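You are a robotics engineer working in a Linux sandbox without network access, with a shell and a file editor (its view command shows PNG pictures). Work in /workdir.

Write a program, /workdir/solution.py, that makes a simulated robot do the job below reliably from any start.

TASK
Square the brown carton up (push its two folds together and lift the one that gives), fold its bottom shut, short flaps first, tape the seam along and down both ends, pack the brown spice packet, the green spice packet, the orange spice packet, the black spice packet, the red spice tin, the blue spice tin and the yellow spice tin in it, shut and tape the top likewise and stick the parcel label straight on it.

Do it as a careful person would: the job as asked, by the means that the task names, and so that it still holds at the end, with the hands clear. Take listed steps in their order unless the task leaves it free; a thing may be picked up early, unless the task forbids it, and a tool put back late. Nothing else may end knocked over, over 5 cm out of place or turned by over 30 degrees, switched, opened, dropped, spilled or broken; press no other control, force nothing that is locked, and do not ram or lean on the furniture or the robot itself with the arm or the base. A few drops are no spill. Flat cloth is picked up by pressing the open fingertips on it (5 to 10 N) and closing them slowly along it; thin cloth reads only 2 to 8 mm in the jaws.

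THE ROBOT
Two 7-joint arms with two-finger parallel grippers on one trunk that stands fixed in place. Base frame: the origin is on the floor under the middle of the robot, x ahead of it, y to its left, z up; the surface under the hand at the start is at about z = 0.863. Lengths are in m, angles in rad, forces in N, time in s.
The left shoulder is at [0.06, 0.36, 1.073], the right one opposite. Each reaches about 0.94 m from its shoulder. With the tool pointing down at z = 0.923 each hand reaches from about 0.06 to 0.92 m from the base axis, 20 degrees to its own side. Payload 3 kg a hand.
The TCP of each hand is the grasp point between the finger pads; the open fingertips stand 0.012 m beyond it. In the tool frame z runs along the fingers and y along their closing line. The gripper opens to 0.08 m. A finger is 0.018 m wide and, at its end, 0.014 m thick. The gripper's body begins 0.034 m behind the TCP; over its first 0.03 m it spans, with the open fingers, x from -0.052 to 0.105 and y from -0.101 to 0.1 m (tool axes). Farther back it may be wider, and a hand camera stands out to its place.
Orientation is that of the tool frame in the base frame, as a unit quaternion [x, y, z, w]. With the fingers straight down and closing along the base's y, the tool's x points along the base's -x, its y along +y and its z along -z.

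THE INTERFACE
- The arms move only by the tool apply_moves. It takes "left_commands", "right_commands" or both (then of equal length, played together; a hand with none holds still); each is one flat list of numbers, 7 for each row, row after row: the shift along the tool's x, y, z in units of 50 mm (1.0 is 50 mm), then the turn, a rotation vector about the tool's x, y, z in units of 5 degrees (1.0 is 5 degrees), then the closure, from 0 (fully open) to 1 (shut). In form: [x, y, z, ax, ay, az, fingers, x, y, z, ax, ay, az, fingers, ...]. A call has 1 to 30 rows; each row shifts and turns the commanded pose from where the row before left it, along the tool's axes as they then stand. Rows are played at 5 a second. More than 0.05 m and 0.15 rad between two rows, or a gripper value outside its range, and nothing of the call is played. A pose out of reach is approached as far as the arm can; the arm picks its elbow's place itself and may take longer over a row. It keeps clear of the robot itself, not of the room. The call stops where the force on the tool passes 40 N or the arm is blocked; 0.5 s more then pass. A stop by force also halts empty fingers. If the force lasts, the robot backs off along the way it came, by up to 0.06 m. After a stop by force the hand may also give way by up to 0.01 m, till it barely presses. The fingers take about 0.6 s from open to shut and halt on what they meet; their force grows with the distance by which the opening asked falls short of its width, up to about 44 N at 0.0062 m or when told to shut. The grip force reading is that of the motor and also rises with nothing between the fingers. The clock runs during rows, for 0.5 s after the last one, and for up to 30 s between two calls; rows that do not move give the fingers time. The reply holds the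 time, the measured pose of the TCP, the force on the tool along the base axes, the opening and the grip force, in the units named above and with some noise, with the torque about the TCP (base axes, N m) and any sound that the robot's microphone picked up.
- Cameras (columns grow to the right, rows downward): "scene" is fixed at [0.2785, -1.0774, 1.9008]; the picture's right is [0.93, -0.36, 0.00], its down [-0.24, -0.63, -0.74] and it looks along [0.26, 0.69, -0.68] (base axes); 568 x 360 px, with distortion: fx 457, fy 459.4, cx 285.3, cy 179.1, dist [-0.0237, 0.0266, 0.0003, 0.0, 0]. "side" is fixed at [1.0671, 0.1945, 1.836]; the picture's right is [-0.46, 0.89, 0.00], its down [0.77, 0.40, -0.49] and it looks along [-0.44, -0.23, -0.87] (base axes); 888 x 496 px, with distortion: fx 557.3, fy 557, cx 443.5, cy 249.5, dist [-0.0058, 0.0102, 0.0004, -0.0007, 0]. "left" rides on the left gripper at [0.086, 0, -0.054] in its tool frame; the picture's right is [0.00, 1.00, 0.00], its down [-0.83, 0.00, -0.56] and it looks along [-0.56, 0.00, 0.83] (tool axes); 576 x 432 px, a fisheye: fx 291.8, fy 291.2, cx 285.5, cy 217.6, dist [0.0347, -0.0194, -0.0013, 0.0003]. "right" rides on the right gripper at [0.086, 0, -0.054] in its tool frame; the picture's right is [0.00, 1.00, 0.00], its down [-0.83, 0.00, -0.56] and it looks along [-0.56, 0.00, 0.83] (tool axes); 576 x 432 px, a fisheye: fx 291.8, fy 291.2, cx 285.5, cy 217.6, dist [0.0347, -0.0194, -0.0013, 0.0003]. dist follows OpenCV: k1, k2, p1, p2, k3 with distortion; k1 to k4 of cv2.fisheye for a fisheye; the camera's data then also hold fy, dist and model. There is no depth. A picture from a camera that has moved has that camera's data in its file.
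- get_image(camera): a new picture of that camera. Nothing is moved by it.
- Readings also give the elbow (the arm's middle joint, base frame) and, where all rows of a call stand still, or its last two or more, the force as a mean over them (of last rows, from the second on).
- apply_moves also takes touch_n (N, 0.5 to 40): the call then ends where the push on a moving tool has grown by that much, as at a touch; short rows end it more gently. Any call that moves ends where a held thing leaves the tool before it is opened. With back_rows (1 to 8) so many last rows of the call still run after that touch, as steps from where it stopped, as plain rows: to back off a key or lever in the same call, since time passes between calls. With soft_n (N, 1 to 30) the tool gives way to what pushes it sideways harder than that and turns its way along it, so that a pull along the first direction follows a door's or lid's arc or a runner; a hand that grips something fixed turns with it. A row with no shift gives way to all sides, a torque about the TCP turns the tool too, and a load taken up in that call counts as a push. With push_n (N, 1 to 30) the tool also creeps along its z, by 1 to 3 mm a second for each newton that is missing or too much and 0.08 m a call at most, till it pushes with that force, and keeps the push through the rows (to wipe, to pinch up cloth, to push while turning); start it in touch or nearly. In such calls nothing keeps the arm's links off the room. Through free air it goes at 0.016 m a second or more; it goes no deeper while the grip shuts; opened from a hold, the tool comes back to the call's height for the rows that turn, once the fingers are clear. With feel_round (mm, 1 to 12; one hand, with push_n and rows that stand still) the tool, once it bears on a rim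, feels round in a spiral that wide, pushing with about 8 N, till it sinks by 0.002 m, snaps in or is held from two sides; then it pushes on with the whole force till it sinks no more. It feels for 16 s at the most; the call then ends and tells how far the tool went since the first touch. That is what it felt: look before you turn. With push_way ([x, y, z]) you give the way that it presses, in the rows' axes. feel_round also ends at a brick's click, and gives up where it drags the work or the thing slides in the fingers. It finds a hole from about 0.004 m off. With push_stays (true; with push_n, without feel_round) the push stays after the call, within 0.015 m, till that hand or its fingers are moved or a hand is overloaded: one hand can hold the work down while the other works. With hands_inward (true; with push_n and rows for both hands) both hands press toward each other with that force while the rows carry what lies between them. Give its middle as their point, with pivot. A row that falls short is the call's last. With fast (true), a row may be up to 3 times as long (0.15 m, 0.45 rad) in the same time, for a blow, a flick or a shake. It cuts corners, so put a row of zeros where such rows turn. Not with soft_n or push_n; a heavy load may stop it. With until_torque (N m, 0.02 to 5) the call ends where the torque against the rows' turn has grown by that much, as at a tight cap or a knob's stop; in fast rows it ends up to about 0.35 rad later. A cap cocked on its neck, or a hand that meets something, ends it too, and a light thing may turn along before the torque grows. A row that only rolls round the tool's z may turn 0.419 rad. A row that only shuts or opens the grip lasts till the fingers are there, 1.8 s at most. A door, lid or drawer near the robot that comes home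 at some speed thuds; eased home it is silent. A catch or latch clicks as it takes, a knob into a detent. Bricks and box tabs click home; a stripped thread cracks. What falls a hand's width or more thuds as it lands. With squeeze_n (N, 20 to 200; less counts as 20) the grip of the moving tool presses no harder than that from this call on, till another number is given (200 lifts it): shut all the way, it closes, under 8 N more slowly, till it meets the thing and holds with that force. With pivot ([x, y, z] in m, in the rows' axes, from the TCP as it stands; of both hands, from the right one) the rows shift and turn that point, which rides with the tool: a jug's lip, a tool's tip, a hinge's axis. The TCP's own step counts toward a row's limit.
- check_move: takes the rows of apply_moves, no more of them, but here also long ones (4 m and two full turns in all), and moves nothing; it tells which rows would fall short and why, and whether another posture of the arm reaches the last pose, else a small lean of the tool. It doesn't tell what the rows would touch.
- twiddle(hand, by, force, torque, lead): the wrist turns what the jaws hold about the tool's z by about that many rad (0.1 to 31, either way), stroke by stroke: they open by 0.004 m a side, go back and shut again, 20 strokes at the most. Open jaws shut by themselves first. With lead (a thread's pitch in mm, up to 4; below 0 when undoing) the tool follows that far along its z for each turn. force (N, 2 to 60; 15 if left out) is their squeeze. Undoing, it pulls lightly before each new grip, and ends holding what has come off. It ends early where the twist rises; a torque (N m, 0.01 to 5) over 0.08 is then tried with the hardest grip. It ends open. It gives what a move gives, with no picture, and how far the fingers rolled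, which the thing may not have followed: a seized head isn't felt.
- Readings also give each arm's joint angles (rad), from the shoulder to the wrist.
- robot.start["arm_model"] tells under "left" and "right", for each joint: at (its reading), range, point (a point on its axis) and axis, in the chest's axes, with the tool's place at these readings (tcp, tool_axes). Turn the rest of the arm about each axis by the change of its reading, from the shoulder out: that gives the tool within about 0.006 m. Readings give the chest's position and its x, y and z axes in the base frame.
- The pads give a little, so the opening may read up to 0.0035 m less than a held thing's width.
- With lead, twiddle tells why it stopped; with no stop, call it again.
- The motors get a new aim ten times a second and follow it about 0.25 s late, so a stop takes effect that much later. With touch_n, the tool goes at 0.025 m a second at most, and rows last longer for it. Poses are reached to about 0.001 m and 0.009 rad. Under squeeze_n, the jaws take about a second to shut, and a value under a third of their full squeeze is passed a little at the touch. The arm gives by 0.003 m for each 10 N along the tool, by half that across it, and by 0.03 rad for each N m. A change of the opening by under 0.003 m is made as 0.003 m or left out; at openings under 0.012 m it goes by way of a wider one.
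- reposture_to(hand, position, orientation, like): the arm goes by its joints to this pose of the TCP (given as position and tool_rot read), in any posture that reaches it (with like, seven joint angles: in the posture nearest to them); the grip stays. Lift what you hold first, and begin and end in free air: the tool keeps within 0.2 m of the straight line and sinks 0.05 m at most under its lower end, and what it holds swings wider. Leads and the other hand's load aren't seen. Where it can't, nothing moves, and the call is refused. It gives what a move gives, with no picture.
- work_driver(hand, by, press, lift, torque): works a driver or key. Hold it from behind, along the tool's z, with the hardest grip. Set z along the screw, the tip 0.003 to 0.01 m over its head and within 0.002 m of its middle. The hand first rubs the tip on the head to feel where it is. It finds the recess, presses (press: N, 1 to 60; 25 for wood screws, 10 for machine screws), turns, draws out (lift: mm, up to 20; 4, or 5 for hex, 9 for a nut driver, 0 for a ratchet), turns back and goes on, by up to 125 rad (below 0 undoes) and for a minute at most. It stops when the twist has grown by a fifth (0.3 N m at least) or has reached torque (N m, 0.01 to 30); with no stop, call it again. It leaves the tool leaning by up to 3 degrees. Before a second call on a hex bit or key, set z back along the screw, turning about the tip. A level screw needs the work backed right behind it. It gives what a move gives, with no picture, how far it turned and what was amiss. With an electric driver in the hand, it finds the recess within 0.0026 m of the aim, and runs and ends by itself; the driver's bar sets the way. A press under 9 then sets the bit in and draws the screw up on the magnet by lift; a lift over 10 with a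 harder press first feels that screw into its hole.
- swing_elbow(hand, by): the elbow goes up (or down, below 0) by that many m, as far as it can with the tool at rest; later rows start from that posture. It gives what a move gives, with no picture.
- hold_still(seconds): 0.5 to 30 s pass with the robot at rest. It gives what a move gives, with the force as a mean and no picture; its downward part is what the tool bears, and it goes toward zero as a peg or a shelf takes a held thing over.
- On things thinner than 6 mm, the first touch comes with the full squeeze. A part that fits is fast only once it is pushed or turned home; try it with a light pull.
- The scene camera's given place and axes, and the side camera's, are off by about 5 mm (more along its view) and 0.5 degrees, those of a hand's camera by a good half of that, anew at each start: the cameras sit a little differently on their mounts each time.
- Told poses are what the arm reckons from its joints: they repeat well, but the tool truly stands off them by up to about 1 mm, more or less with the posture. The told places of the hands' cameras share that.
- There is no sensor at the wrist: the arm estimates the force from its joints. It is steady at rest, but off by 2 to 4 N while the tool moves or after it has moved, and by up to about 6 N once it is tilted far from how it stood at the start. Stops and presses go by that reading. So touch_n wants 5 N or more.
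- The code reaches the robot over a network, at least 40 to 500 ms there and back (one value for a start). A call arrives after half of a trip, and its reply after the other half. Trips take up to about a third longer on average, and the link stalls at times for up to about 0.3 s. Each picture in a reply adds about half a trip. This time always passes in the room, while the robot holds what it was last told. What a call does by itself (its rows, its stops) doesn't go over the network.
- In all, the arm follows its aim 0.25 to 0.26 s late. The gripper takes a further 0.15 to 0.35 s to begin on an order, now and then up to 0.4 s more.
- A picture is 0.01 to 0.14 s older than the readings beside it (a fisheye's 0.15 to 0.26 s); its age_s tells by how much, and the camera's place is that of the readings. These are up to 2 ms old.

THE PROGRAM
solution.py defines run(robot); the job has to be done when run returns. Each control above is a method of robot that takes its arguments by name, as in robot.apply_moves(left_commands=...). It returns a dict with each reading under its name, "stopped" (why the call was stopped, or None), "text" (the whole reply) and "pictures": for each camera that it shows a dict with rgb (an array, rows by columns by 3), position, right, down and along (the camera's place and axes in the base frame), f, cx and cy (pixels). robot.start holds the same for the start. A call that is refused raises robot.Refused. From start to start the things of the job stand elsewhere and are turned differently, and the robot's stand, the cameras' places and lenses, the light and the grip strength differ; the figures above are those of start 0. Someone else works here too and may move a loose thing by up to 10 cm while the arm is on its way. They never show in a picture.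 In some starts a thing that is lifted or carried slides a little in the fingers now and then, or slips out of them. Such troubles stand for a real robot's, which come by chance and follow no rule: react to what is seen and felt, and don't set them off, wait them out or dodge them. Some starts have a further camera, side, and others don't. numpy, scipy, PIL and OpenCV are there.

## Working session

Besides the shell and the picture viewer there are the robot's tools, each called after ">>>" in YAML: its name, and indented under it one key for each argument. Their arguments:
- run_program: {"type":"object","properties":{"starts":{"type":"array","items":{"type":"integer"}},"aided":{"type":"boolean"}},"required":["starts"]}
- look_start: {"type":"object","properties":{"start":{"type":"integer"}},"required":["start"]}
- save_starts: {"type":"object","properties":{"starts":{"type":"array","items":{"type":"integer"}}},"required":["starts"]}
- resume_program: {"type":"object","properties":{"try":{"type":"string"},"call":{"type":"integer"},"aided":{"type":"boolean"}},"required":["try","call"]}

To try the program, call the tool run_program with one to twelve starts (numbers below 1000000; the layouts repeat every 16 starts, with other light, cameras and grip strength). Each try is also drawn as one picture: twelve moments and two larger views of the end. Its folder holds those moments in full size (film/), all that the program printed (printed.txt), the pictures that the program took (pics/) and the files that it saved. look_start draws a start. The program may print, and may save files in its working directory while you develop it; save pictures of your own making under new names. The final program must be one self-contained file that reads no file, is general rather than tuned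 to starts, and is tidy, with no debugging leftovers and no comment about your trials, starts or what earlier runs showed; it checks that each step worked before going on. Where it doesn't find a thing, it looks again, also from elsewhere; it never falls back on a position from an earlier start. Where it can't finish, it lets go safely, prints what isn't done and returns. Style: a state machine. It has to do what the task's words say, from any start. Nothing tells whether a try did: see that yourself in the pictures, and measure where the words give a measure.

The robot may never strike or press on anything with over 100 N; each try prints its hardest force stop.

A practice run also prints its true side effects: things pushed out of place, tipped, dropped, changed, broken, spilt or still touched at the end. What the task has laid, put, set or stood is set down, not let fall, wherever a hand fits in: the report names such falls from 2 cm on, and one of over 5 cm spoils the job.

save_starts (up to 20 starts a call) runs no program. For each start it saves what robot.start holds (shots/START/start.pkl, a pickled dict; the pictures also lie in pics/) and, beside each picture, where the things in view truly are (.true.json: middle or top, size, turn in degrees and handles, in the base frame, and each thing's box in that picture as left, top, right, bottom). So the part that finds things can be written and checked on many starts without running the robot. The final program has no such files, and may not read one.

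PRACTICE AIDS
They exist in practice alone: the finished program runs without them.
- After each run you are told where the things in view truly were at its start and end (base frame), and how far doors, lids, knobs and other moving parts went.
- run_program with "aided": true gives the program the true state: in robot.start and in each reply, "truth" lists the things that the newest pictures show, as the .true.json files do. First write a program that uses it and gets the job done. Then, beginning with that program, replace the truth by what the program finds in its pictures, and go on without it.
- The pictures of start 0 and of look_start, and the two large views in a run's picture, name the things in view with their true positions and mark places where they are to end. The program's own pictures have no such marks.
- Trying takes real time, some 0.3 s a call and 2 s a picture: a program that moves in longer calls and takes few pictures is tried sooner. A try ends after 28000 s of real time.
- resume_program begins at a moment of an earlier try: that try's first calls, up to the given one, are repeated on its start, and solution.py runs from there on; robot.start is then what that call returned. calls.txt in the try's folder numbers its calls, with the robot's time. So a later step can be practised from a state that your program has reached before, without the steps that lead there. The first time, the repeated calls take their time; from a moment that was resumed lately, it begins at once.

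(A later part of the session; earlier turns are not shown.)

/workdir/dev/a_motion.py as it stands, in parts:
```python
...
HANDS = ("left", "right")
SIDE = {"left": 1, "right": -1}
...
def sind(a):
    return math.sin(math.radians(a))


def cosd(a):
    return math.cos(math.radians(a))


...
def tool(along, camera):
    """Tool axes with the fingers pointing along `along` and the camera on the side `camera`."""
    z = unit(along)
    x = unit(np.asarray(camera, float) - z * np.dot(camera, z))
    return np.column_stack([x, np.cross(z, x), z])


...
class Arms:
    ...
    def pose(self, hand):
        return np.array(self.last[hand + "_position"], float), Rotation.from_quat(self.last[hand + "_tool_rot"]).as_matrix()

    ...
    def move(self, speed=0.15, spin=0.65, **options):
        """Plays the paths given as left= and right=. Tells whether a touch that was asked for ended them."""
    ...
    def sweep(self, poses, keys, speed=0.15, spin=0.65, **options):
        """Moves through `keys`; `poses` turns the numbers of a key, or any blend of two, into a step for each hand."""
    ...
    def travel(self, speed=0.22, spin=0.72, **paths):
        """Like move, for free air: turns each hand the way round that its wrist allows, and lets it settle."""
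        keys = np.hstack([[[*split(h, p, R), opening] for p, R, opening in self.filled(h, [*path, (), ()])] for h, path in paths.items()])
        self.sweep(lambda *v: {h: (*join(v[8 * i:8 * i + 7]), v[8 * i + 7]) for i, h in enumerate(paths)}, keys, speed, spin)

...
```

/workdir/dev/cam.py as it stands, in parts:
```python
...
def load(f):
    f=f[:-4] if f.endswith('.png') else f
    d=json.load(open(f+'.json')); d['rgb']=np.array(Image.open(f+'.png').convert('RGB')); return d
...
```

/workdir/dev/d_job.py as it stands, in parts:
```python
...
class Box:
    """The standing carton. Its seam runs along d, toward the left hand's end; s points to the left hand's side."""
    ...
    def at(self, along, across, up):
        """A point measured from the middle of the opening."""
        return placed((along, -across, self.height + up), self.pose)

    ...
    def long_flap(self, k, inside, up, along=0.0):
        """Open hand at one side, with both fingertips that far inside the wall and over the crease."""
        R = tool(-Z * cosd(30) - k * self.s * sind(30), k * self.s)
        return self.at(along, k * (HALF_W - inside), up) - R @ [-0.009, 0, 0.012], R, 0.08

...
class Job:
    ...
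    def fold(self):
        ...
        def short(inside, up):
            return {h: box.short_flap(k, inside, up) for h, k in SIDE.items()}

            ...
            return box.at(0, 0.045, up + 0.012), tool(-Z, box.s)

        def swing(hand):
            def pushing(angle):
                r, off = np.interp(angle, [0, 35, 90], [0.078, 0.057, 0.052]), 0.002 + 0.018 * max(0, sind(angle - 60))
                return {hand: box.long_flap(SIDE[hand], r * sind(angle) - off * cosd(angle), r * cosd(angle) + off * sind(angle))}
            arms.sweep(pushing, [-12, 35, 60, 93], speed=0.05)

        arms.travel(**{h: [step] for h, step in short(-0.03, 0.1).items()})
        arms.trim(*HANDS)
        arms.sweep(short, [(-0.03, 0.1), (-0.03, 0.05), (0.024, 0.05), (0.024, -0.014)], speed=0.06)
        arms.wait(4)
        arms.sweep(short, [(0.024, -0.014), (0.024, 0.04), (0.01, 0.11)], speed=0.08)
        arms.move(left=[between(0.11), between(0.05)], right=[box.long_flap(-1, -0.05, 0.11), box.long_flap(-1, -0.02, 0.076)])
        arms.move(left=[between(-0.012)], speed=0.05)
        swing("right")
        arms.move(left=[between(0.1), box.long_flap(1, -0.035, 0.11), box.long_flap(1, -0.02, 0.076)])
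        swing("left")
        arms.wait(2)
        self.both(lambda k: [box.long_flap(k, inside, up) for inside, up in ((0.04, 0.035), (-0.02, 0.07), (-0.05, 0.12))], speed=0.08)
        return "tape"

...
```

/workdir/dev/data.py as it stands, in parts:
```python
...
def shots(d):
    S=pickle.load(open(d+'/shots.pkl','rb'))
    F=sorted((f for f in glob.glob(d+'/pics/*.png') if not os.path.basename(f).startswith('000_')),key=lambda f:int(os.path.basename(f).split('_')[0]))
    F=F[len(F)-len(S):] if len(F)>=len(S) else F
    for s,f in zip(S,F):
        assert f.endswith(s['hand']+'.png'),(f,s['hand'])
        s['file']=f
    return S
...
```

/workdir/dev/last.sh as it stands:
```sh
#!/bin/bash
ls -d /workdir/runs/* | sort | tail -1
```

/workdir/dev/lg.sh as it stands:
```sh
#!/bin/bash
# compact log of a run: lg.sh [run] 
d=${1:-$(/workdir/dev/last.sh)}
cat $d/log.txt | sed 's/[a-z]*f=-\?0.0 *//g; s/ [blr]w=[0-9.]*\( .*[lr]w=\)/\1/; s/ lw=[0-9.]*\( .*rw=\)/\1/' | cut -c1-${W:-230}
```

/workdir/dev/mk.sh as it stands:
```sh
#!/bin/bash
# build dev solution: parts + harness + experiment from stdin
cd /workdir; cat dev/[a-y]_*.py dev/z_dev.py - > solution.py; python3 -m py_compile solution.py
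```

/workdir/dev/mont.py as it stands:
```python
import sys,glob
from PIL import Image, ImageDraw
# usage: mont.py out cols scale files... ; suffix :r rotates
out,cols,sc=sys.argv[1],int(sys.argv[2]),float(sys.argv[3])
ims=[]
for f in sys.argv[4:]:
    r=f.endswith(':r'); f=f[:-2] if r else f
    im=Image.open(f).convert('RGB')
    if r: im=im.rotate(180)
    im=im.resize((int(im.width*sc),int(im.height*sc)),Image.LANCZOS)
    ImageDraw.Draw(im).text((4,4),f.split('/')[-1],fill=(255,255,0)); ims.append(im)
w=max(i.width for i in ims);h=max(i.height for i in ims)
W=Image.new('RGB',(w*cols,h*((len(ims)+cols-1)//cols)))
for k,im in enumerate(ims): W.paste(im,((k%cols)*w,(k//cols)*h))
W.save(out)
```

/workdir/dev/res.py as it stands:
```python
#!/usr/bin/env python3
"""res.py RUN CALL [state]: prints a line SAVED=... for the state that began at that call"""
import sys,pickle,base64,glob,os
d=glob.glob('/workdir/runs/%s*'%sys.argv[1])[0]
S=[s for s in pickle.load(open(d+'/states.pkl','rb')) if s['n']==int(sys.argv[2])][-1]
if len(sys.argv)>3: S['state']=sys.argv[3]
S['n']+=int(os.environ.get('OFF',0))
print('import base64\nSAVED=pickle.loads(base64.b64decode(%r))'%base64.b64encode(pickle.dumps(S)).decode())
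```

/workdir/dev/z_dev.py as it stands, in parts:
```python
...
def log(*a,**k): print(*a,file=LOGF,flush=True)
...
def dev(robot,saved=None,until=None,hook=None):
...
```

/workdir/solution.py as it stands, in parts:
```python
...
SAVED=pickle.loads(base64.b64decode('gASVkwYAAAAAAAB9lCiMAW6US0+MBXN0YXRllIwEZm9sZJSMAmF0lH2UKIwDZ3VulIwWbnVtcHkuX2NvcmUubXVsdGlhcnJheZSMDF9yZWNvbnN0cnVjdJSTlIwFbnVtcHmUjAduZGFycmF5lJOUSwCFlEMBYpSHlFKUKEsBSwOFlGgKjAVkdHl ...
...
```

```bash
cd /workdir; W=220 dev/lg.sh | grep -v ' img '; p=$(dev/last.sh)/pics; python3 dev/mont.py v/m.png 2 1 $(ls $p/*.png | tail -5 | head -4 | sed 's/$/:r/')
```

```text
#80 hold_still t226 L(0.5432,0.0632,1.0522) F(0.2,0.4,8.9) o0.0795 R(0.5158,-0.1001,1.1325) F(-0.4,-3.0,0.4) o0.0799 C(0.521,-0.067,0.999) y-10 t90 bbf=0.1 lbf=97.0 lw=90.1 rbf=96.7  
#83  t229 L(0.5431,0.0631,1.0522) F(0.1,-0.1,9.1) o0.0795 R(0.5158,-0.0981,1.1318) F(1.3,-1.4,0.3) o0.0799 C(0.521,-0.067,0.999) y-10 t90 bbf=0.1 lbf=97.0 lw=90.1 rbf=96.7  
#84  t230 L(0.5431,0.0630,1.0522) F(0.4,0.0,9.1) o0.0795 R(0.5169,-0.0905,1.1332) F(-0.7,-1.9,0.1) o0.0799 C(0.521,-0.067,0.999) y-10 t90 bbf=0.1 lbf=97.0 lw=90.1 rbf=96.7  
#85  t232 L(0.5431,0.0630,1.0522) F(0.6,-0.3,9.1) o0.0795 R(0.5178,-0.0857,1.1337) F(-0.4,-1.5,0.6) o0.0799 C(0.521,-0.067,0.999) y-10 t90 bbf=0.2 lbf=97.0 lw=90.1 rbf=96.7  
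#86  t233 L(0.5431,0.0630,1.0522) F(0.0,0.0,8.9) o0.0795 R(0.5182,-0.0822,1.1337) F(-0.5,-2.0,-0.3) o0.0799 C(0.521,-0.067,0.999) y-10 t90 bbf=0.2 fbf=0.6 lbf=97.0 lw=90.1 rbf=96.7  
#87  t235 L(0.5431,0.0631,1.0522) F(0.4,0.0,8.9) o0.0795 R(0.5187,-0.0799,1.1331) F(-0.4,-3.2,-0.2) o0.0799 C(0.521,-0.067,0.999) y-10 t90 bbf=0.2 fbf=2.2 lbf=97.0 lw=90.1 rbf=96.7  
#88  t237 L(0.5432,0.0633,1.0522) F(0.2,0.6,8.8) o0.0795 R(0.5192,-0.0769,1.1312) F(1.1,-3.0,0.4) o0.0799 C(0.521,-0.067,1.000) y-10 t90 bbf=0.2 fbf=4.3 lbf=97.0 lw=90.1 rbf=96.7  
#89  t238 L(0.5432,0.0636,1.0522) F(0.1,1.3,9.1) o0.0795 R(0.5196,-0.0749,1.1306) F(0.9,-4.6,-0.1) o0.0799 C(0.521,-0.067,1.000) y-10 t90 bbf=0.3 fbf=5.6 lbf=97.0 lw=90.1 rbf=96.7  
#90  t240 L(0.5432,0.0641,1.0521) F(0.2,2.2,9.0) o0.0795 R(0.5201,-0.0726,1.1286) F(0.2,-5.3,0.7) o0.0799 C(0.521,-0.067,1.000) y-10 t90 bbf=0.4 fbf=7.3 lbf=97.1 lw=90.1 rbf=96.8  
#91  t241 L(0.5433,0.0643,1.0521) F(0.3,2.7,9.0) o0.0795 R(0.5204,-0.0707,1.1275) F(-0.8,-5.4,1.9) o0.0799 C(0.521,-0.066,1.000) y-10 t90 bbf=0.5 fbf=8.6 lbf=97.2 lw=90.1 rbf=96.9  
#92  t243 L(0.5434,0.0644,1.0520) F(0.5,2.8,8.9) o0.0795 R(0.5209,-0.0687,1.1256) F(-0.1,-4.1,1.8) o0.0799 C(0.521,-0.066,1.001) y-10 t90 bbf=0.8 fbf=10.1 lbf=97.3 lw=90.1 rbf=97.0  
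#93  t244 L(0.5435,0.0646,1.0520) F(0.5,3.2,8.9) o0.0795 R(0.5218,-0.0653,1.1236) F(-0.9,-5.7,2.3) o0.0799 C(0.521,-0.064,1.002) y-10 t91 bbf=2.4 fbf=11.3 lbf=97.7 lw=90.1 rbf=97.4  
#94  t246 L(0.5435,0.0646,1.0519) F(0.7,3.1,8.6) o0.0795 R(0.5220,-0.0630,1.1214) F(-1.2,-5.0,1.8) o0.0799 C(0.521,-0.063,1.002) y-10 t91 bbf=3.6 fbf=12.2 lbf=97.8 lw=90.0 rbf=97.4  
#95  t247 L(0.5436,0.0646,1.0516) F(0.5,3.9,8.3) o0.0795 R(0.5222,-0.0593,1.1174) F(-1.1,-6.9,3.0) o0.0799 C(0.521,-0.059,1.002) y-10 t91 bbf=6.0 fbf=12.9 lbf=98.0 rbf=97.7 rw=89.8  
== end @98
```

View /workdir/v/m.png

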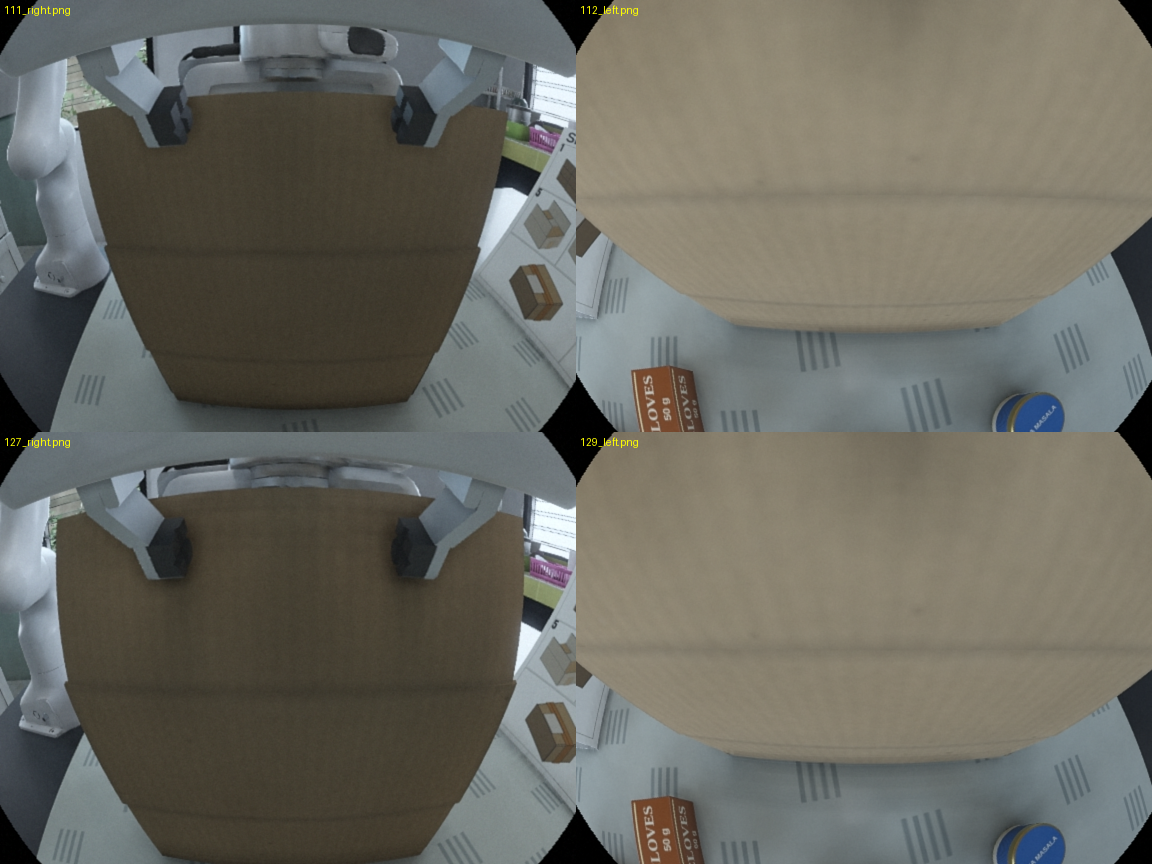

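```bash
cd /workdir
python3 - <<'E'
s=open('dev/d_job.py').read()
a=s.index('        def swing(hand):'); b=s.index('        arms.travel(**{h: [step] for h, step in short(')
s=s[:a]+'''        def pushing(hand, angle):
            """The fingertips begin on the flap's edge, so that they press the carton down rather than over."""
            r, lap = np.interp(angle, [0, 35, 60, 90], [0.082, 0.082, 0.07, 0.052]), np.interp(angle, [35, 60], [0.009, 0])
            off = 0.002 + 0.018 * max(0, sind(angle - 60))
            return box.long_flap(SIDE[hand], r * sind(angle) - off * cosd(angle) + lap * cosd(30), r * cosd(angle) + off * sind(angle) + lap * sind(30))

        def swing(hand):
            arms.move(**{hand: [pushing(hand, 1)]}, speed=0.03)
            arms.sweep(lambda angle: {hand: pushing(hand, angle)}, [1, 35, 60, 93], speed=0.04)

'''+s[b:]
s=s.replace('right=[box.long_flap(-1, -0.05, 0.11), box.long_flap(-1, -0.02, 0.076)])','right=[box.long_flap(-1, -0.03, 0.12), box.long_flap(-1, 0.006, 0.1)])')
s=s.replace('box.long_flap(1, -0.035, 0.11), box.long_flap(1, -0.02, 0.076)])','box.long_flap(1, 0.006, 0.115), box.long_flap(1, 0.006, 0.1)])')
open('dev/d_job.py','w').write(s)
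E
(OFF=18 dev/res.py 051 61; cat <<'E'
def run(robot):
    def hook(j,r):
        def fold():
            arms=j.arms; box=Box((0.535,0.020,170.662),0.187); arms.aim={h:arms.pose(h) for h in HANDS}; arms.told_opening=dict.fromkeys(HANDS,0.08)
            def pushing(hand, angle):
                r, lap = np.interp(angle, [0, 35, 60, 90], [0.082, 0.082, 0.07, 0.052]), np.interp(angle, [35, 60], [0.009, 0])
                off = 0.002 + 0.018 * max(0, sind(angle - 60))
                return box.long_flap(SIDE[hand], r * sind(angle) - off * cosd(angle) + lap * cosd(30), r * cosd(angle) + off * sind(angle) + lap * sind(30))
            arms.move(right=[box.long_flap(-1,-0.02,0.1),box.long_flap(-1,0.006,0.1)])
            for a in (1,5,10,15,20,27,35,43,52,60,70,80,93):
                arms.move(right=[pushing('right',a)]*2,left=[()]*2,speed=0.03)
            arms.move(left=[(box.at(0, 0.045, 0.112), tool(-Z, box.s)),box.long_flap(1,0.006,0.115),box.long_flap(1,0.006,0.1)])
            for a in (1,5,10,15,20,27,35,43,52,60,70,80,93):
                arms.move(left=[pushing('left',a)]*2,right=[()]*2,speed=0.03)
            raise Halt
        j.fold=fold
    dev(robot,SAVED,hook=hook)
E
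) | dev/mk.sh
```

```text
(no output)
```

>>> resume_program:
  try: "051_start18"
  call: 79
  aided: true

```text
start 18: the program ran to its end; ended at 271 s after 29 calls; force stops 0; side effects: parcel back bottom is still touched; parcel front bottom is still touched; picture: runs/053_start18/film.png
truly, at the start (base frame, m): brown carton middle [0.689, -0.019, 0.865], turned -90.0 degrees; spice packet middle [0.726, 0.163, 0.882], turned -81.0 degrees; brown carton inside top [0.644, -0.019, 0.951], turned -90.0 degrees; spice packet middle [0.905, 0.153, 0.882], turned -33.0 degrees; spice packet middle [0.818, 0.232, 0.882], turned -5.0 degrees; spice packet middle [0.631, 0.359, 0.882], turned -154.0 degrees; spice tin middle [0.589, 0.224, 0.882], turned 125.0 degrees; spice tin middle [0.443, 0.213, 0.882], turned -155.0 degrees; spice tin middle [0.667, 0.278, 0.882], turned -15.0 degrees; parcel label middle [0.746, -0.591, 0.938], turned -89.0 degrees; brown carton back bottom flap middle [0.596, -0.19, 0.875], turned to 0.0 degrees (shut 90.0, open 0.0); brown carton right bottom flap middle [0.601, -0.225, 0.868], turned to -0.0 degrees (shut 90.0, open 0.0); brown carton front bottom flap middle [0.595, -0.02, 0.865], turned to 0.0 degrees (shut 90.0, open 0.0); brown carton left bottom flap middle [0.598, 0.015, 0.872], turned to 0.0 degrees (shut 90.0, open 0.0); brown carton back wall middle [0.69, -0.189, 0.875], turned to 178.0 degrees (shut 90.0, open 0.0); brown carton left wall middle [0.688, 0.016, 0.872], turned to 2.0 degrees (shut 90.0, open 0.0)
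truly, at the end (base frame, m): brown carton middle [0.521, -0.067, 0.999], turned -10.0 degrees; spice packet middle [0.726, 0.163, 0.882], turned -81.0 degrees; brown carton inside top [0.537, 0.019, 1.044], turned -10.0 degrees; spice packet middle [0.51, 0.307, 0.882], turned -90.0 degrees; spice packet middle [0.818, 0.232, 0.882], turned -5.0 degrees; spice packet middle [0.631, 0.359, 0.882], turned -154.0 degrees; spice tin middle [0.589, 0.224, 0.882], turned 125.0 degrees; spice tin middle [0.443, 0.213, 0.882], turned -155.0 degrees; spice tin middle [0.667, 0.278, 0.882], turned -15.0 degrees; parcel label middle [0.746, -0.591, 0.938], turned -89.0 degrees; brown carton front bottom flap middle [0.529, -0.024, 1.051], turned to 88.3 degrees (shut 90.0, open 0.0); brown carton back bottom flap middle [0.544, 0.062, 1.05], turned to 90.3 degrees (shut 90.0, open 0.0); brown carton back wall middle [0.551, 0.105, 0.999], turned to 90.0 degrees (shut 90.0, open 0.0); brown carton left bottom flap middle [0.459, 0.033, 1.046], turned to 90.0 degrees (shut 90.0, open 0.0); brown carton right bottom flap middle [0.614, 0.005, 1.046], turned to 90.0 degrees (shut 90.0, open 0.0); brown carton left wall middle [0.417, 0.04, 0.999], turned to 90.0 degrees (shut 90.0, open 0.0)
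truly, parts that move: brown carton back bottom flap turns from 90 (shut) to 0 (open) degrees: 0 at the start, -1.1 to 90.3 on the way, 90.3 at the end; brown carton right bottom flap turns from 90 (shut) to 0 (open) degrees: -0 at the start, -0 to 96.7 on the way, 90 at the end; brown carton front bottom flap turns from 90 (shut) to 0 (open) degrees: 0 at the start, 0 to 88.7 on the way, 88.3 at the end; brown carton left bottom flap turns from 90 (shut) to 0 (open) degrees: 0 at the start, 0 to 97.1 on the way, 90 at the end; brown carton back wall turns from 90 (shut) to 0 (open) degrees: 178 at the start, 89.9 to 178 on the way, 90 at the end; brown carton left wall turns from 90 (shut) to 0 (open) degrees: 2 at the start, 2 to 90.1 on the way, 90 at the end; brown carton right wall turns from 90 (shut) to 0 (open) degrees: 90.1 at the start, 90 to 90.1 on the way, 90 at the end
```

```bash
cd /workdir; W=220 dev/lg.sh | grep -v ' img ' | sed 's/ o0.07..//g; s/ [lrb]w=[0-9.]*//'
```

```text
#80 hold_still t226 L(0.5432,0.0632,1.0522) F(0.2,0.4,8.9) R(0.5158,-0.1001,1.1325) F(-0.4,-3.0,0.4) C(0.521,-0.067,0.999) y-10 t90 bbf=0.1 lbf=97.0 rbf=96.7  
#81  t227 R(0.5196,-0.0743,1.1565) F(-0.3,-1.3,1.1) C(0.521,-0.068,0.999) y-10 t90 bbf=0.1 lbf=97.0 rbf=96.7  
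#82  t229 L(0.5431,0.0631,1.0522) F(0.5,0.0,8.3) R(0.5201,-0.0732,1.1472) F(0.1,-0.5,10.9) C(0.521,-0.067,0.999) y-10 t90 bbf=0.1 lbf=97.0 rbf=96.7  
#83  t230 L(0.5431,0.0632,1.0522) F(0.4,0.3,8.0) R(0.5211,-0.0680,1.1472) F(0.5,-2.1,9.0) C(0.521,-0.067,0.999) y-10 t90 bbf=0.2 fbf=3.5 lbf=97.0 rbf=96.7  
#84  t232 L(0.5432,0.0633,1.0522) F(0.5,0.9,8.2) R(0.5226,-0.0611,1.1465) F(-2.2,-2.2,12.1) C(0.521,-0.067,0.999) y-10 t90 bbf=0.2 fbf=8.1 lbf=97.0 rbf=96.7  
#85  t233 L(0.5432,0.0635,1.0522) F(0.4,1.2,8.3) R(0.5235,-0.0542,1.1453) F(-1.5,-3.9,10.4) C(0.521,-0.067,0.999) y-10 t90 bbf=0.2 fbf=12.7 lbf=97.0 rbf=96.7  
#86  t235 L(0.5432,0.0636,1.0522) F(0.9,1.1,8.0) R(0.5247,-0.0474,1.1436) F(-1.2,-4.0,10.2) C(0.521,-0.067,0.999) y-10 t90 bbf=0.2 fbf=17.5 lbf=97.0 rbf=96.7  
#87  t237 L(0.5432,0.0634,1.0522) F(0.4,0.9,8.0) R(0.5264,-0.0378,1.1402) F(2.2,-2.3,11.5) C(0.521,-0.067,0.999) y-10 t90 bbf=0.2 fbf=24.5 lbf=97.0 rbf=96.7  
#88  t238 L(0.5431,0.0628,1.0522) F(0.6,-0.6,8.3) R(0.5281,-0.0277,1.1345) F(1.5,-2.1,11.4) C(0.521,-0.068,0.999) y-10 t90 bbf=0.2 fbf=32.7 lbf=97.0 rbf=96.7  
#89  t240 L(0.5428,0.0624,1.0523) F(0.4,-2.1,7.7) R(0.5286,-0.0229,1.1217) F(0.7,0.6,9.3) C(0.521,-0.069,0.999) y-10 t90 bbf=-0.2 fbf=43.0 lbf=97.0 rbf=96.7  
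#90  t241 L(0.5429,0.0629,1.0523) F(-0.2,-0.6,7.5) R(0.5288,-0.0213,1.1070) F(0.2,-0.9,7.5) C(0.521,-0.068,0.999) y-10 t90 bbf=-0.2 fbf=51.6 lbf=97.0 rbf=96.7  
#91  t243 L(0.5429,0.0629,1.0523) F(0.0,-0.8,7.8) R(0.5288,-0.0210,1.0956) F(0.9,-0.2,8.4) C(0.521,-0.068,0.999) y-10 t90 bbf=-0.1 fbf=58.7 lbf=97.0 rbf=96.7  
#92  t244 L(0.5428,0.0625,1.0523) F(0.2,-1.8,7.3) R(0.5286,-0.0214,1.0868) F(-0.6,1.2,9.8) C(0.521,-0.069,0.999) y-10 t90 bbf=-0.2 fbf=67.0 lbf=97.0 rbf=96.7  
#93  t246 L(0.5428,0.0623,1.0523) F(0.3,-2.5,7.2) R(0.5279,-0.0229,1.0777) F(1.3,1.4,9.5) C(0.520,-0.069,0.999) y-10 t90 bbf=-0.5 fbf=76.5 lbf=97.0 rbf=96.7  
#94  t248 L(0.5427,0.0621,1.0523) F(0.1,-3.0,7.0) R(0.5274,-0.0260,1.0685) F(-0.9,3.4,8.0) C(0.520,-0.071,0.999) y-10 t90 bbf=-0.9 fbf=87.6 lbf=97.1 rbf=96.7  
#95  t250 L(0.5507,0.1147,1.1536) F(1.6,0.7,2.3) C(0.521,-0.072,0.999) y-10 t90 bbf=-0.9 fbf=88.5 lbf=89.6 rbf=89.6  
#96  t252 L(0.5503,0.1135,1.1438) F(0.9,-0.3,11.3) R(0.5278,-0.0270,1.0677) F(-0.2,1.3,6.7) C(0.521,-0.072,0.999) y-10 t90 bbf=-1.1 fbf=88.5 lbf=89.6 rbf=89.6  
#97  t254 L(0.5496,0.1084,1.1438) F(-2.7,1.9,11.2) R(0.5278,-0.0272,1.0677) F(-0.1,0.9,6.5) C(0.521,-0.072,0.999) y-10 t90 bbf=2.3 fbf=88.5 lbf=89.6 rbf=89.6  
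#98  t255 L(0.5483,0.1016,1.1432) F(-1.0,0.9,13.3) R(0.5278,-0.0274,1.0677) F(-0.4,0.3,6.5) C(0.520,-0.072,0.999) y-10 t90 bbf=6.6 fbf=88.5 lbf=89.6 rbf=89.6  
#99  t257 L(0.5473,0.0951,1.1426) F(-1.2,1.4,13.8) R(0.5275,-0.0274,1.0678) F(-0.6,0.4,6.4) C(0.520,-0.072,0.999) y-10 t90 bbf=11.2 fbf=88.5 lbf=89.6 rbf=89.6  
#100  t258 L(0.5460,0.0881,1.1407) F(-1.2,2.4,15.5) R(0.5275,-0.0275,1.0678) F(-0.4,0.0,6.5) C(0.520,-0.072,0.999) y-10 t90 bbf=16.0 fbf=88.6 lbf=89.6 rbf=89.6  
#101  t260 L(0.5443,0.0776,1.1372) F(0.1,1.0,15.6) R(0.5276,-0.0273,1.0678) F(-0.2,0.6,6.3) C(0.520,-0.072,0.999) y-10 t90 bbf=23.7 fbf=88.6 lbf=89.6 rbf=89.6  
#102  t262 L(0.5424,0.0669,1.1311) F(0.1,-0.8,14.2) R(0.5278,-0.0269,1.0677) F(0.1,1.9,6.4) C(0.521,-0.072,0.999) y-10 t90 bbf=32.4 fbf=88.6 lbf=89.6 rbf=89.6  
#103  t263 L(0.5428,0.0647,1.1167) F(-0.2,0.3,7.5) R(0.5278,-0.0272,1.0676) F(-1.2,0.9,6.7) C(0.521,-0.072,0.999) y-10 t90 bbf=40.7 fbf=88.7 lbf=89.6 rbf=89.7  
#104  t265 L(0.5421,0.0615,1.1036) F(-0.1,-0.2,8.8) R(0.5278,-0.0272,1.0676) F(-1.3,1.0,6.7) C(0.521,-0.072,0.999) y-10 t90 bbf=49.4 fbf=88.7 lbf=89.7 rbf=89.7  
#105  t266 L(0.5419,0.0603,1.0926) F(0.4,-1.1,10.1) R(0.5278,-0.0270,1.0676) F(-0.9,1.5,6.8) C(0.521,-0.072,0.999) y-10 t90 bbf=57.5 fbf=88.7 lbf=89.7 rbf=89.7  
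#106  t268 L(0.5421,0.0618,1.0844) F(-0.9,-2.7,13.1) R(0.5279,-0.0265,1.0676) F(0.2,3.0,6.5) C(0.521,-0.071,0.999) y-10 t90 bbf=65.7 fbf=88.7 lbf=89.7 rbf=89.7  
#107  t270 L(0.5422,0.0631,1.0748) F(0.6,-3.5,11.8) R(0.5277,-0.0264,1.0677) F(0.0,3.4,6.7) C(0.521,-0.069,0.999) y-10 t90 bbf=78.4 fbf=88.6 lbf=89.6 rbf=89.7  
#108  t271 L(0.5424,0.0658,1.0667) F(0.8,-5.2,13.8) R(0.5277,-0.0263,1.0678) F(-0.1,3.2,6.5) C(0.521,-0.067,0.999) y-10 t90 bbf=90.3 fbf=88.3 lbf=90.0 rbf=90.0  
== end @108
```

```bash
cd /workdir; sed -i 's/elif c\[.tilt.\]>60 and w: C=(C+w\[.centre.\])\/2/elif c["tilt"]>60 and "brown carton inside" in T: C=np.array(T["brown carton inside"]["top"])/' dev/z_dev.py; python3 - <<'E'
import pickle
S=pickle.load(open('/workdir/runs/051_start18/shots.pkl','rb'))
print([t for t in S[0]['truth'] if 'inside' in t['name']])
E
(OFF=3 dev/res.py 050 57; echo "def run(robot): dev(robot,SAVED)") | dev/mk.sh
```

```text
[{'name': 'brown carton inside', 'top': [0.499, -0.003, 1.044], 'size': [0.228, 0.158], 'yaw': -90.0}]
```

>>> resume_program:
  try: "050_start18"
  call: 60
  aided: true

```text
start 18: the program ran to its end; ended at 315 s after 53 calls; force stops 0; side effects: parcel back bottom is still touched; parcel gun is still touched; picture: runs/054_start18/film.png
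truly, at the start (base frame, m): brown carton middle [0.689, -0.019, 0.865], turned -90.0 degrees; spice packet middle [0.726, 0.163, 0.882], turned -81.0 degrees; brown carton inside top [0.644, -0.019, 0.951], turned -90.0 degrees; spice packet middle [0.905, 0.153, 0.882], turned -33.0 degrees; spice packet middle [0.818, 0.232, 0.882], turned -5.0 degrees; spice packet middle [0.631, 0.359, 0.882], turned -154.0 degrees; spice tin middle [0.589, 0.224, 0.882], turned 125.0 degrees; spice tin middle [0.443, 0.213, 0.882], turned -155.0 degrees; spice tin middle [0.667, 0.278, 0.882], turned -15.0 degrees; parcel label middle [0.746, -0.591, 0.938], turned -89.0 degrees; brown carton back bottom flap middle [0.596, -0.19, 0.875], turned to 0.0 degrees (shut 90.0, open 0.0); brown carton right bottom flap middle [0.601, -0.225, 0.868], turned to -0.0 degrees (shut 90.0, open 0.0); brown carton front bottom flap middle [0.595, -0.02, 0.865], turned to 0.0 degrees (shut 90.0, open 0.0); brown carton left bottom flap middle [0.598, 0.015, 0.872], turned to 0.0 degrees (shut 90.0, open 0.0); brown carton back wall middle [0.69, -0.189, 0.875], turned to 178.0 degrees (shut 90.0, open 0.0); brown carton left wall middle [0.688, 0.016, 0.872], turned to 2.0 degrees (shut 90.0, open 0.0)
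truly, at the end (base frame, m): brown carton middle [0.523, -0.067, 0.999], turned -10.0 degrees; spice packet middle [0.726, 0.163, 0.882], turned -81.0 degrees; brown carton inside top [0.537, 0.018, 1.044], turned -10.0 degrees; spice packet middle [0.51, 0.307, 0.882], turned -90.0 degrees; spice packet middle [0.818, 0.232, 0.882], turned -5.0 degrees; spice packet middle [0.631, 0.359, 0.882], turned -154.0 degrees; spice tin middle [0.589, 0.224, 0.882], turned 125.0 degrees; spice tin middle [0.443, 0.213, 0.882], turned -155.0 degrees; spice tin middle [0.667, 0.278, 0.882], turned -15.0 degrees; parcel label middle [0.746, -0.591, 0.938], turned -89.0 degrees; brown carton back bottom flap middle [0.547, 0.061, 1.05], turned to 90.3 degrees (shut 90.0, open 0.0); red tape gun middle [0.54, 0.018, 1.207], turned -6.0 degrees; brown carton back wall middle [0.554, 0.104, 0.999], turned to 90.9 degrees (shut 90.0, open 0.0); brown carton left bottom flap middle [0.461, 0.031, 1.046], turned to 90.0 degrees (shut 90.0, open 0.0); brown carton front bottom flap middle [0.53, -0.025, 1.05], turned to 90.3 degrees (shut 90.0, open 0.0); brown carton right bottom flap middle [0.616, 0.005, 1.046], turned to 90.0 degrees (shut 90.0, open 0.0)
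truly, parts that move: brown carton back bottom flap turns from 90 (shut) to 0 (open) degrees: 0 at the start, -1.3 to 90.3 on the way, 90.3 at the end; brown carton right bottom flap turns from 90 (shut) to 0 (open) degrees: -0 at the start, -0.5 to 118.1 on the way, 90 at the end; brown carton front bottom flap turns from 90 (shut) to 0 (open) degrees: 0 at the start, 0 to 90.3 on the way, 90.3 at the end; brown carton left bottom flap turns from 90 (shut) to 0 (open) degrees: 0 at the start, -0.1 to 124 on the way, 90 at the end; brown carton back wall turns from 90 (shut) to 0 (open) degrees: 178 at the start, 90.2 to 178 on the way, 90.9 at the end; brown carton left wall turns from 90 (shut) to 0 (open) degrees: 2 at the start, 2 to 89.8 on the way, 89.2 at the end; brown carton right wall turns from 90 (shut) to 0 (open) degrees: 89.8 at the start, 89.2 to 89.8 on the way, 89.6 at the end; brown carton right top flap turns from 90 (shut) to 0 (open) degrees: -0 at the start, -0 to -0 on the way, -0 at the end
tape: stopped in row 6 (left hand): the arm was blocked (hand on something outside); the commanded pose is now the measured one
```

```bash
cd /workdir; cat > dev/lg.sh <<'E'
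#!/bin/bash
# compact log of a run: lg.sh [run] ; FROM=call TO=call
d=$(ls -d /workdir/runs/${1:-$(basename $(/workdir/dev/last.sh))}* | head -1)
grep -v ' img ' $d/log.txt | awk -v a=${FROM:-0} -v b=${TO:-99999} '/^#/{n=substr($1,2)+0} n>=a&&n<=b' | sed 's/[a-z]*f=-\?0.[0-4] *//g; s/ [blr]w=[0-9.]*\( .*[lr]w=\)/\1/; s/ lw=[0-9.]*\( .*rw=\)/\1/; s/ o0.07[89].//g; s/STOP:stopped in row/STOP/; s/the force on the tool changed by as much as was asked.*/touch/' | sed "${SED:-}" | cut -c1-${W:-200}
E
FROM=84 dev/lg.sh
```

```text
#84  t240 L(0.5418,0.0651,1.0667) F(0.8,-7.6,11.3) C(0.522,-0.067,0.999) y-10 t90 bbf=90.1 fbf=89.3 lbf=89.8 lw=88.9 rbf=89.8  
#85 hold_still t242 L(0.5418,0.0651,1.0667) F(0.7,-7.7,11.5) R(0.5268,-0.0264,1.0673) F(1.4,3.0,5.3) C(0.522,-0.067,0.999) y-10 t90 bbf=90.1 fbf=89.3 lbf=89.8 lw=88.9 rbf=89.8  
#86  t246 L(0.5591,0.1689,1.1745) F(2.4,-0.7,2.2) R(0.5100,-0.1290,1.1753) F(1.2,-2.2,-0.5) C(0.522,-0.067,0.999) y-10 t90 bbf=49.9 fbf=52.3 lbf=88.2 lw=89.0 rbf=88.0  
== tape (bottom, try 0) @86
#87  t248 L(0.5306,0.2099,1.3111) F(1.7,0.7,1.3) R(0.5293,-0.2099,1.3110) F(0.2,-0.8,0.5) C(0.522,-0.067,0.999) y-10 t90 bbf=49.9 fbf=52.3 lbf=88.2 lw=89.0 rbf=88.0  
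-- carton (0.539,0.017,169.082) key 45 err(2,-1,-0.9)
#90  t258 R(0.6042,-0.4389,1.0375) F(-0.5,-1.1,0.0) o0.0502 C(0.522,-0.067,0.999) y-10 t90 bbf=49.9 bw=91.0 fbf=52.3 lbf=88.2  
#92  t260 R(0.6048,-0.4384,0.9480) F(0.0,0.4,1.9) o0.0502 C(0.522,-0.067,0.999) y-10 t90 bbf=49.9 bw=91.0 fbf=52.3 lbf=88.2  
#93  t262 R(0.6041,-0.4394,0.9480) F(1.0,-0.1,0.6) o0.0502 C(0.522,-0.067,0.999) y-10 t90 bbf=49.9 bw=91.0 fbf=52.3 lbf=88.2  
#94  t265 R(0.6036,-0.4390,0.8875) F(-1.1,-0.5,1.5) o0.0502 C(0.522,-0.067,0.999) y-10 t90 bbf=49.9 bw=91.0 fbf=52.3 lbf=88.2  
#95  t268 R(0.6035,-0.4391,0.8877) F(-2.7,0.3,2.6) o0.0221 C(0.522,-0.067,0.999) y-10 t90 bbf=49.9 bw=91.0 fbf=52.3 lbf=88.2  
#96  t271 R(0.6035,-0.4395,1.1374) F(-1.0,-0.1,-4.4) o0.0221 C(0.522,-0.067,0.999) y-10 t90 bbf=49.9 bw=91.0 fbf=52.3 lbf=88.2  
#97  t276 L(0.4704,0.0306,1.1624) F(0.0,-0.2,1.4) o0.0756 R(0.5509,-0.2002,1.2496) F(-1.6,-1.8,-4.7) o0.0221 C(0.522,-0.067,0.999) y-10 t90 bbf=49.9 fbf=52.3 lbf=88.2 lw=89.0 rbf=88.0  
#98  t279 L(0.4699,0.0295,1.0660) F(-1.9,-0.6,12.6) o0.0386 C(0.522,-0.069,0.999) y-10 t90 bbf=90.3 fbf=90.3 lbf=90.0 lw=89.2  
#99  t282 L(0.4699,0.0298,1.0659) F(-0.1,-1.3,15.4) o0.0386 C(0.522,-0.068,0.999) y-10 t90 bbf=90.3 fbf=90.3 lbf=90.0 lw=89.2  
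#100  t284 R(0.6318,0.0027,1.3531) F(-0.8,-2.3,-5.0) o0.0221 C(0.522,-0.068,0.999) y-10 t90 bbf=90.3 fbf=90.3 lbf=90.0 lw=89.2  
#101  t288 R(0.7348,-0.0175,1.1702) F(-0.8,-1.8,-3.0) o0.0221 C(0.522,-0.068,0.999) y-10 t90 bbf=90.3 fbf=90.3 lbf=90.0 lw=89.2  
#102  t289 R(0.7345,-0.0152,1.1697) F(-1.6,-3.1,-3.1) o0.0221 C(0.522,-0.068,0.999) y-10 t90 bbf=90.3 fbf=90.3 lbf=90.0 lw=89.2  
#103  t293 R(0.7184,-0.0127,1.2381) F(-0.2,-1.2,-4.2) o0.0221 C(0.522,-0.068,0.999) y-10 t90 bbf=90.3 fbf=90.3 lbf=90.0 lw=89.2  
#104  t295 R(0.6120,0.0076,1.2506) F(-0.5,-1.5,-3.8) o0.0221 C(0.522,-0.068,0.999) y-10 t90 bbf=90.3 fbf=90.3 lbf=90.0 lw=89.2  
#105  t297 R(0.6131,0.0075,1.2508) F(-0.8,-1.9,-4.0) o0.0221 C(0.522,-0.068,0.999) y-10 t90 bbf=90.3 fbf=90.3 lbf=90.0 lw=89.2  
#106  t298 R(0.6129,0.0075,1.2499) F(-0.5,-1.5,-3.5) o0.0221 C(0.522,-0.068,0.999) y-10 t90 bbf=90.3 fbf=90.3 lbf=90.0 lw=89.2  
#107  t300 R(0.6125,0.0076,1.2496) F(-0.7,-1.4,1.7) o0.0221 C(0.522,-0.068,0.999) y-10 t90 bbf=90.3 fbf=90.3 lbf=90.0 lw=89.2  heard: rip
#108  t302 R(0.6125,0.0075,1.2496) F(-0.9,-1.1,3.3) o0.0221 C(0.522,-0.068,0.999) y-10 t90 bbf=90.3 fbf=90.3 lbf=90.0 lw=89.2  
#109  t304 R(0.5457,0.0205,1.2495) F(-0.7,-2.9,3.3) o0.0221 C(0.522,-0.068,0.999) y-10 t90 bbf=90.3 fbf=90.3 lbf=90.0 lw=89.2  heard: rip
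#110  t310 L(0.5206,0.0837,1.0669) F(-0.8,-0.5,10.5) C(0.522,-0.068,0.999) y-10 t90 bbf=90.3 bw=90.8 fbf=90.3 lbf=90.0 rbf=90.0  
#111  t312 L(0.5207,0.0837,1.0667) F(-3.8,-0.7,16.8) C(0.522,-0.068,0.999) y-10 t90 bbf=90.3 bw=90.8 fbf=90.3 lbf=90.0 rbf=90.0  
#112  t314 R(0.4979,0.0287,1.2318) F(-1.6,-3.1,-3.0) o0.0221 C(0.522,-0.067,0.999) y-10 t90 bbf=90.3 bw=90.9 fbf=90.3 lbf=90.0 rbf=90.0 STOP 6 (left hand): the arm was blocked (hand on something outsi
!! tape: stopped in row 6 (left hand): the arm was blocked (hand on something outside); the commanded pose is now the measured one
== end @113
```

```bash
cd /workdir; sed -n 100,150p dev/old_job.txt | cut -c1-220; grep -n "rip\|snap" runs/033_start12/log.txt runs/038_start12/log.txt | cut -c1-200; d=runs/054_start18; ls $d/film; python3 dev/mont.py v/m.png 2 1.1 $(ls $d/pics/*scene.png | tail -1) $(ls $d/film/*.png | tail -3)
```

```text
        self.arms.press('left', -Z, 14)

    def gun_pose(self, box, along, up, lean, across=0.0):
        ex, ey = -Z * cosd(lean) - box.d * sind(lean), -box.d * cosd(lean) + Z * sind(lean)
        G = np.column_stack([ex, ey, np.cross(ex, ey)])
        return box.at(along, across, up) + G @ (GRIP - ROLLER), G @ GUN_TOOL

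    def tape(self, box):
        A = self.arms

        def roll(keys, **kw):
            return A.sweep(lambda along, up, lean: {"right": self.gun_pose(box, along, up, lean)}, keys, **kw)

        def bear(along, up, lean, give):
            roll([(along, up, lean)] * 3)
            free = A.force("right")[2]
            for _ in range(12):
                push = A.force("right")[2] - free
                if push > 6.5:
                    break
                up -= min(8 - push, 6) * give
                roll([(along, up, lean)] * 3)
            return up
        A.travel(right=[([0.52, -0.3, 1.2], None), ([0.55, -0.2, 1.25], self.gun_pose(box, 0, 0, 90)[1]), self.gun_pose(box, -0.2, 0.15, 45)])
        roll([(-0.2, 0.15, 45), (-0.16, 0.06, -5), (-0.15, -0.065, -5)])
        A.trim("right")
        roll([(-0.15, -0.065, -5), (-0.128, -0.065, -5), (-0.128, -0.065, -5), (-0.128, -0.005, -5), (-0.134, 0.008, -5)], speed=0.04)
        roll([(-0.134, 0.008, -5), (-0.129, 0.018, 0), (-0.113, 0.018, 22)])
        up = bear(-0.113, 0.018, 22, 0.00022)
        roll([(-0.113, up, 22), (-0.045, up, 22)], speed=0.05)
        A.move(left=[self.hold_pose(box, 0.03), (*self.long_pose(box, 1, 0.04, 0.045, 0.07), 0.08), self.long_pose(box, 1, 0.04, 0.03, 0.03), self.long_pose(box, 1, 0.04, 0.014, 0.03)], speed=0.1)
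        A.press("left", -Z, 18)
        roll([(-0.045, up, 22), (-0.045, up + 0.002, 26), (-0.045, up + 0.002, 56)])
        up = bear(-0.045, up + 0.002, 56, 0.0005)
        roll([(-0.045, up, 56), (0.115, up, 56)], speed=0.05)
        roll([(0.115, up, 56), (0.122, up + 0.003, 56), (0.13, 0.014, 56), (0.142, 0.01, 56), (0.143, -0.008, 56)], speed=0.04)
        roll([(0.143, -0.008, 56), (0.129, -0.008, 56), (0.129, -0.065, 56)], speed=0.04)
        roll([(0.129, -0.065, 56), (0.15, -0.065, 56), (0.16, 0.06, 56)], speed=0.1)

    def take_gun(self, origin, yaw):
        A, G = self.arms, turn(Z, yaw)
        g, R = origin + G @ GRIP, G @ GUN_TOOL
        A.travel(right=[(g + 0.2 * Z, R, 0.05), (g + 0.05 * Z, R)])
        A.trim("right")
        A.go("right", g)
        A.move(right=[(None, None, 0.0)] * 4, squeeze_n=200)
        A.move(right=[(g + 0.03 * Z, R), (g + 0.25 * Z, R)], speed=0.1)

    def return_gun(self, box, origin, yaw):
        A, G = self.arms, turn(Z, yaw)
        g, R = origin + G @ GRIP, G @ GUN_TOOL
runs/033_start12/log.txt:34:#17  t286 R(0.2691,0.0758,1.2568) F(1.8,-3.3,-6.5) o0.0231 C(0.524,-0.054,0.999) y-8 t90 bbf=90.3 bw=90.8 fbf=90.2 lbf=90.0 lw=89.2  heard: snap
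runs/038_start12/log.txt:50:#32  t614 R(0.7149,-0.0094,1.1556) F(2.6,-2.7,-5.9) o0.0220 C(0.521,-0.067,0.915) y170 t90 btf=90.3 ftf=90.3 rbf=89.7 rtf=90.0 rw=89.2  heard: rip, snap, rip
runs/038_start12/log.txt:54:#36  t619 R(0.6076,0.0097,1.1669) F(2.1,-1.7,0.5) o0.0220 C(0.521,-0.067,0.915) y170 t90 btf=90.3 ftf=90.3 rbf=89.7 rtf=90.0 rw=89.2  heard: rip
runs/038_start12/log.txt:55:#37  t621 R(0.5410,0.0211,1.1667) F(2.6,-3.5,-0.8) o0.0220 C(0.521,-0.067,0.915) y170 t90 btf=90.3 ftf=90.3 rbf=89.7 rtf=90.0 rw=89.2  heard: rip
runs/038_start12/log.txt:63:#45  t639 R(0.2888,0.0652,1.1093) F(1.6,-3.6,0.4) o0.0220 C(0.521,-0.067,0.915) y170 t90 bbf=90.0 btf=90.3 bw=90.8 ftf=90.3 rtf=90.0  heard: rip, rip, rip
runs/038_start12/log.txt:65:#47  t644 R(0.2730,0.0680,1.0319) F(-3.7,-3.9,-5.3) o0.0220 C(0.522,-0.067,0.915) y170 t90 bbf=90.0 btf=90.3 bw=90.8 ftf=90.2 rtf=90.0  heard: rip, snap, rip
runs/038_start12/log.txt:66:#48  t648 R(0.2440,0.0732,1.1563) F(0.5,-4.1,-6.7) o0.0220 C(0.522,-0.067,0.915) y170 t90 bbf=90.0 btf=90.3 bw=90.8 ftf=90.2 rtf=90.0  heard: snap
00_169s.png
01_178s.png
02_190s.png
03_211s.png
04_222s.png
05_235s.png
06_248s.png
07_262s.png
08_276s.png
09_310s.png
10_315s.png
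11_315s.png
```

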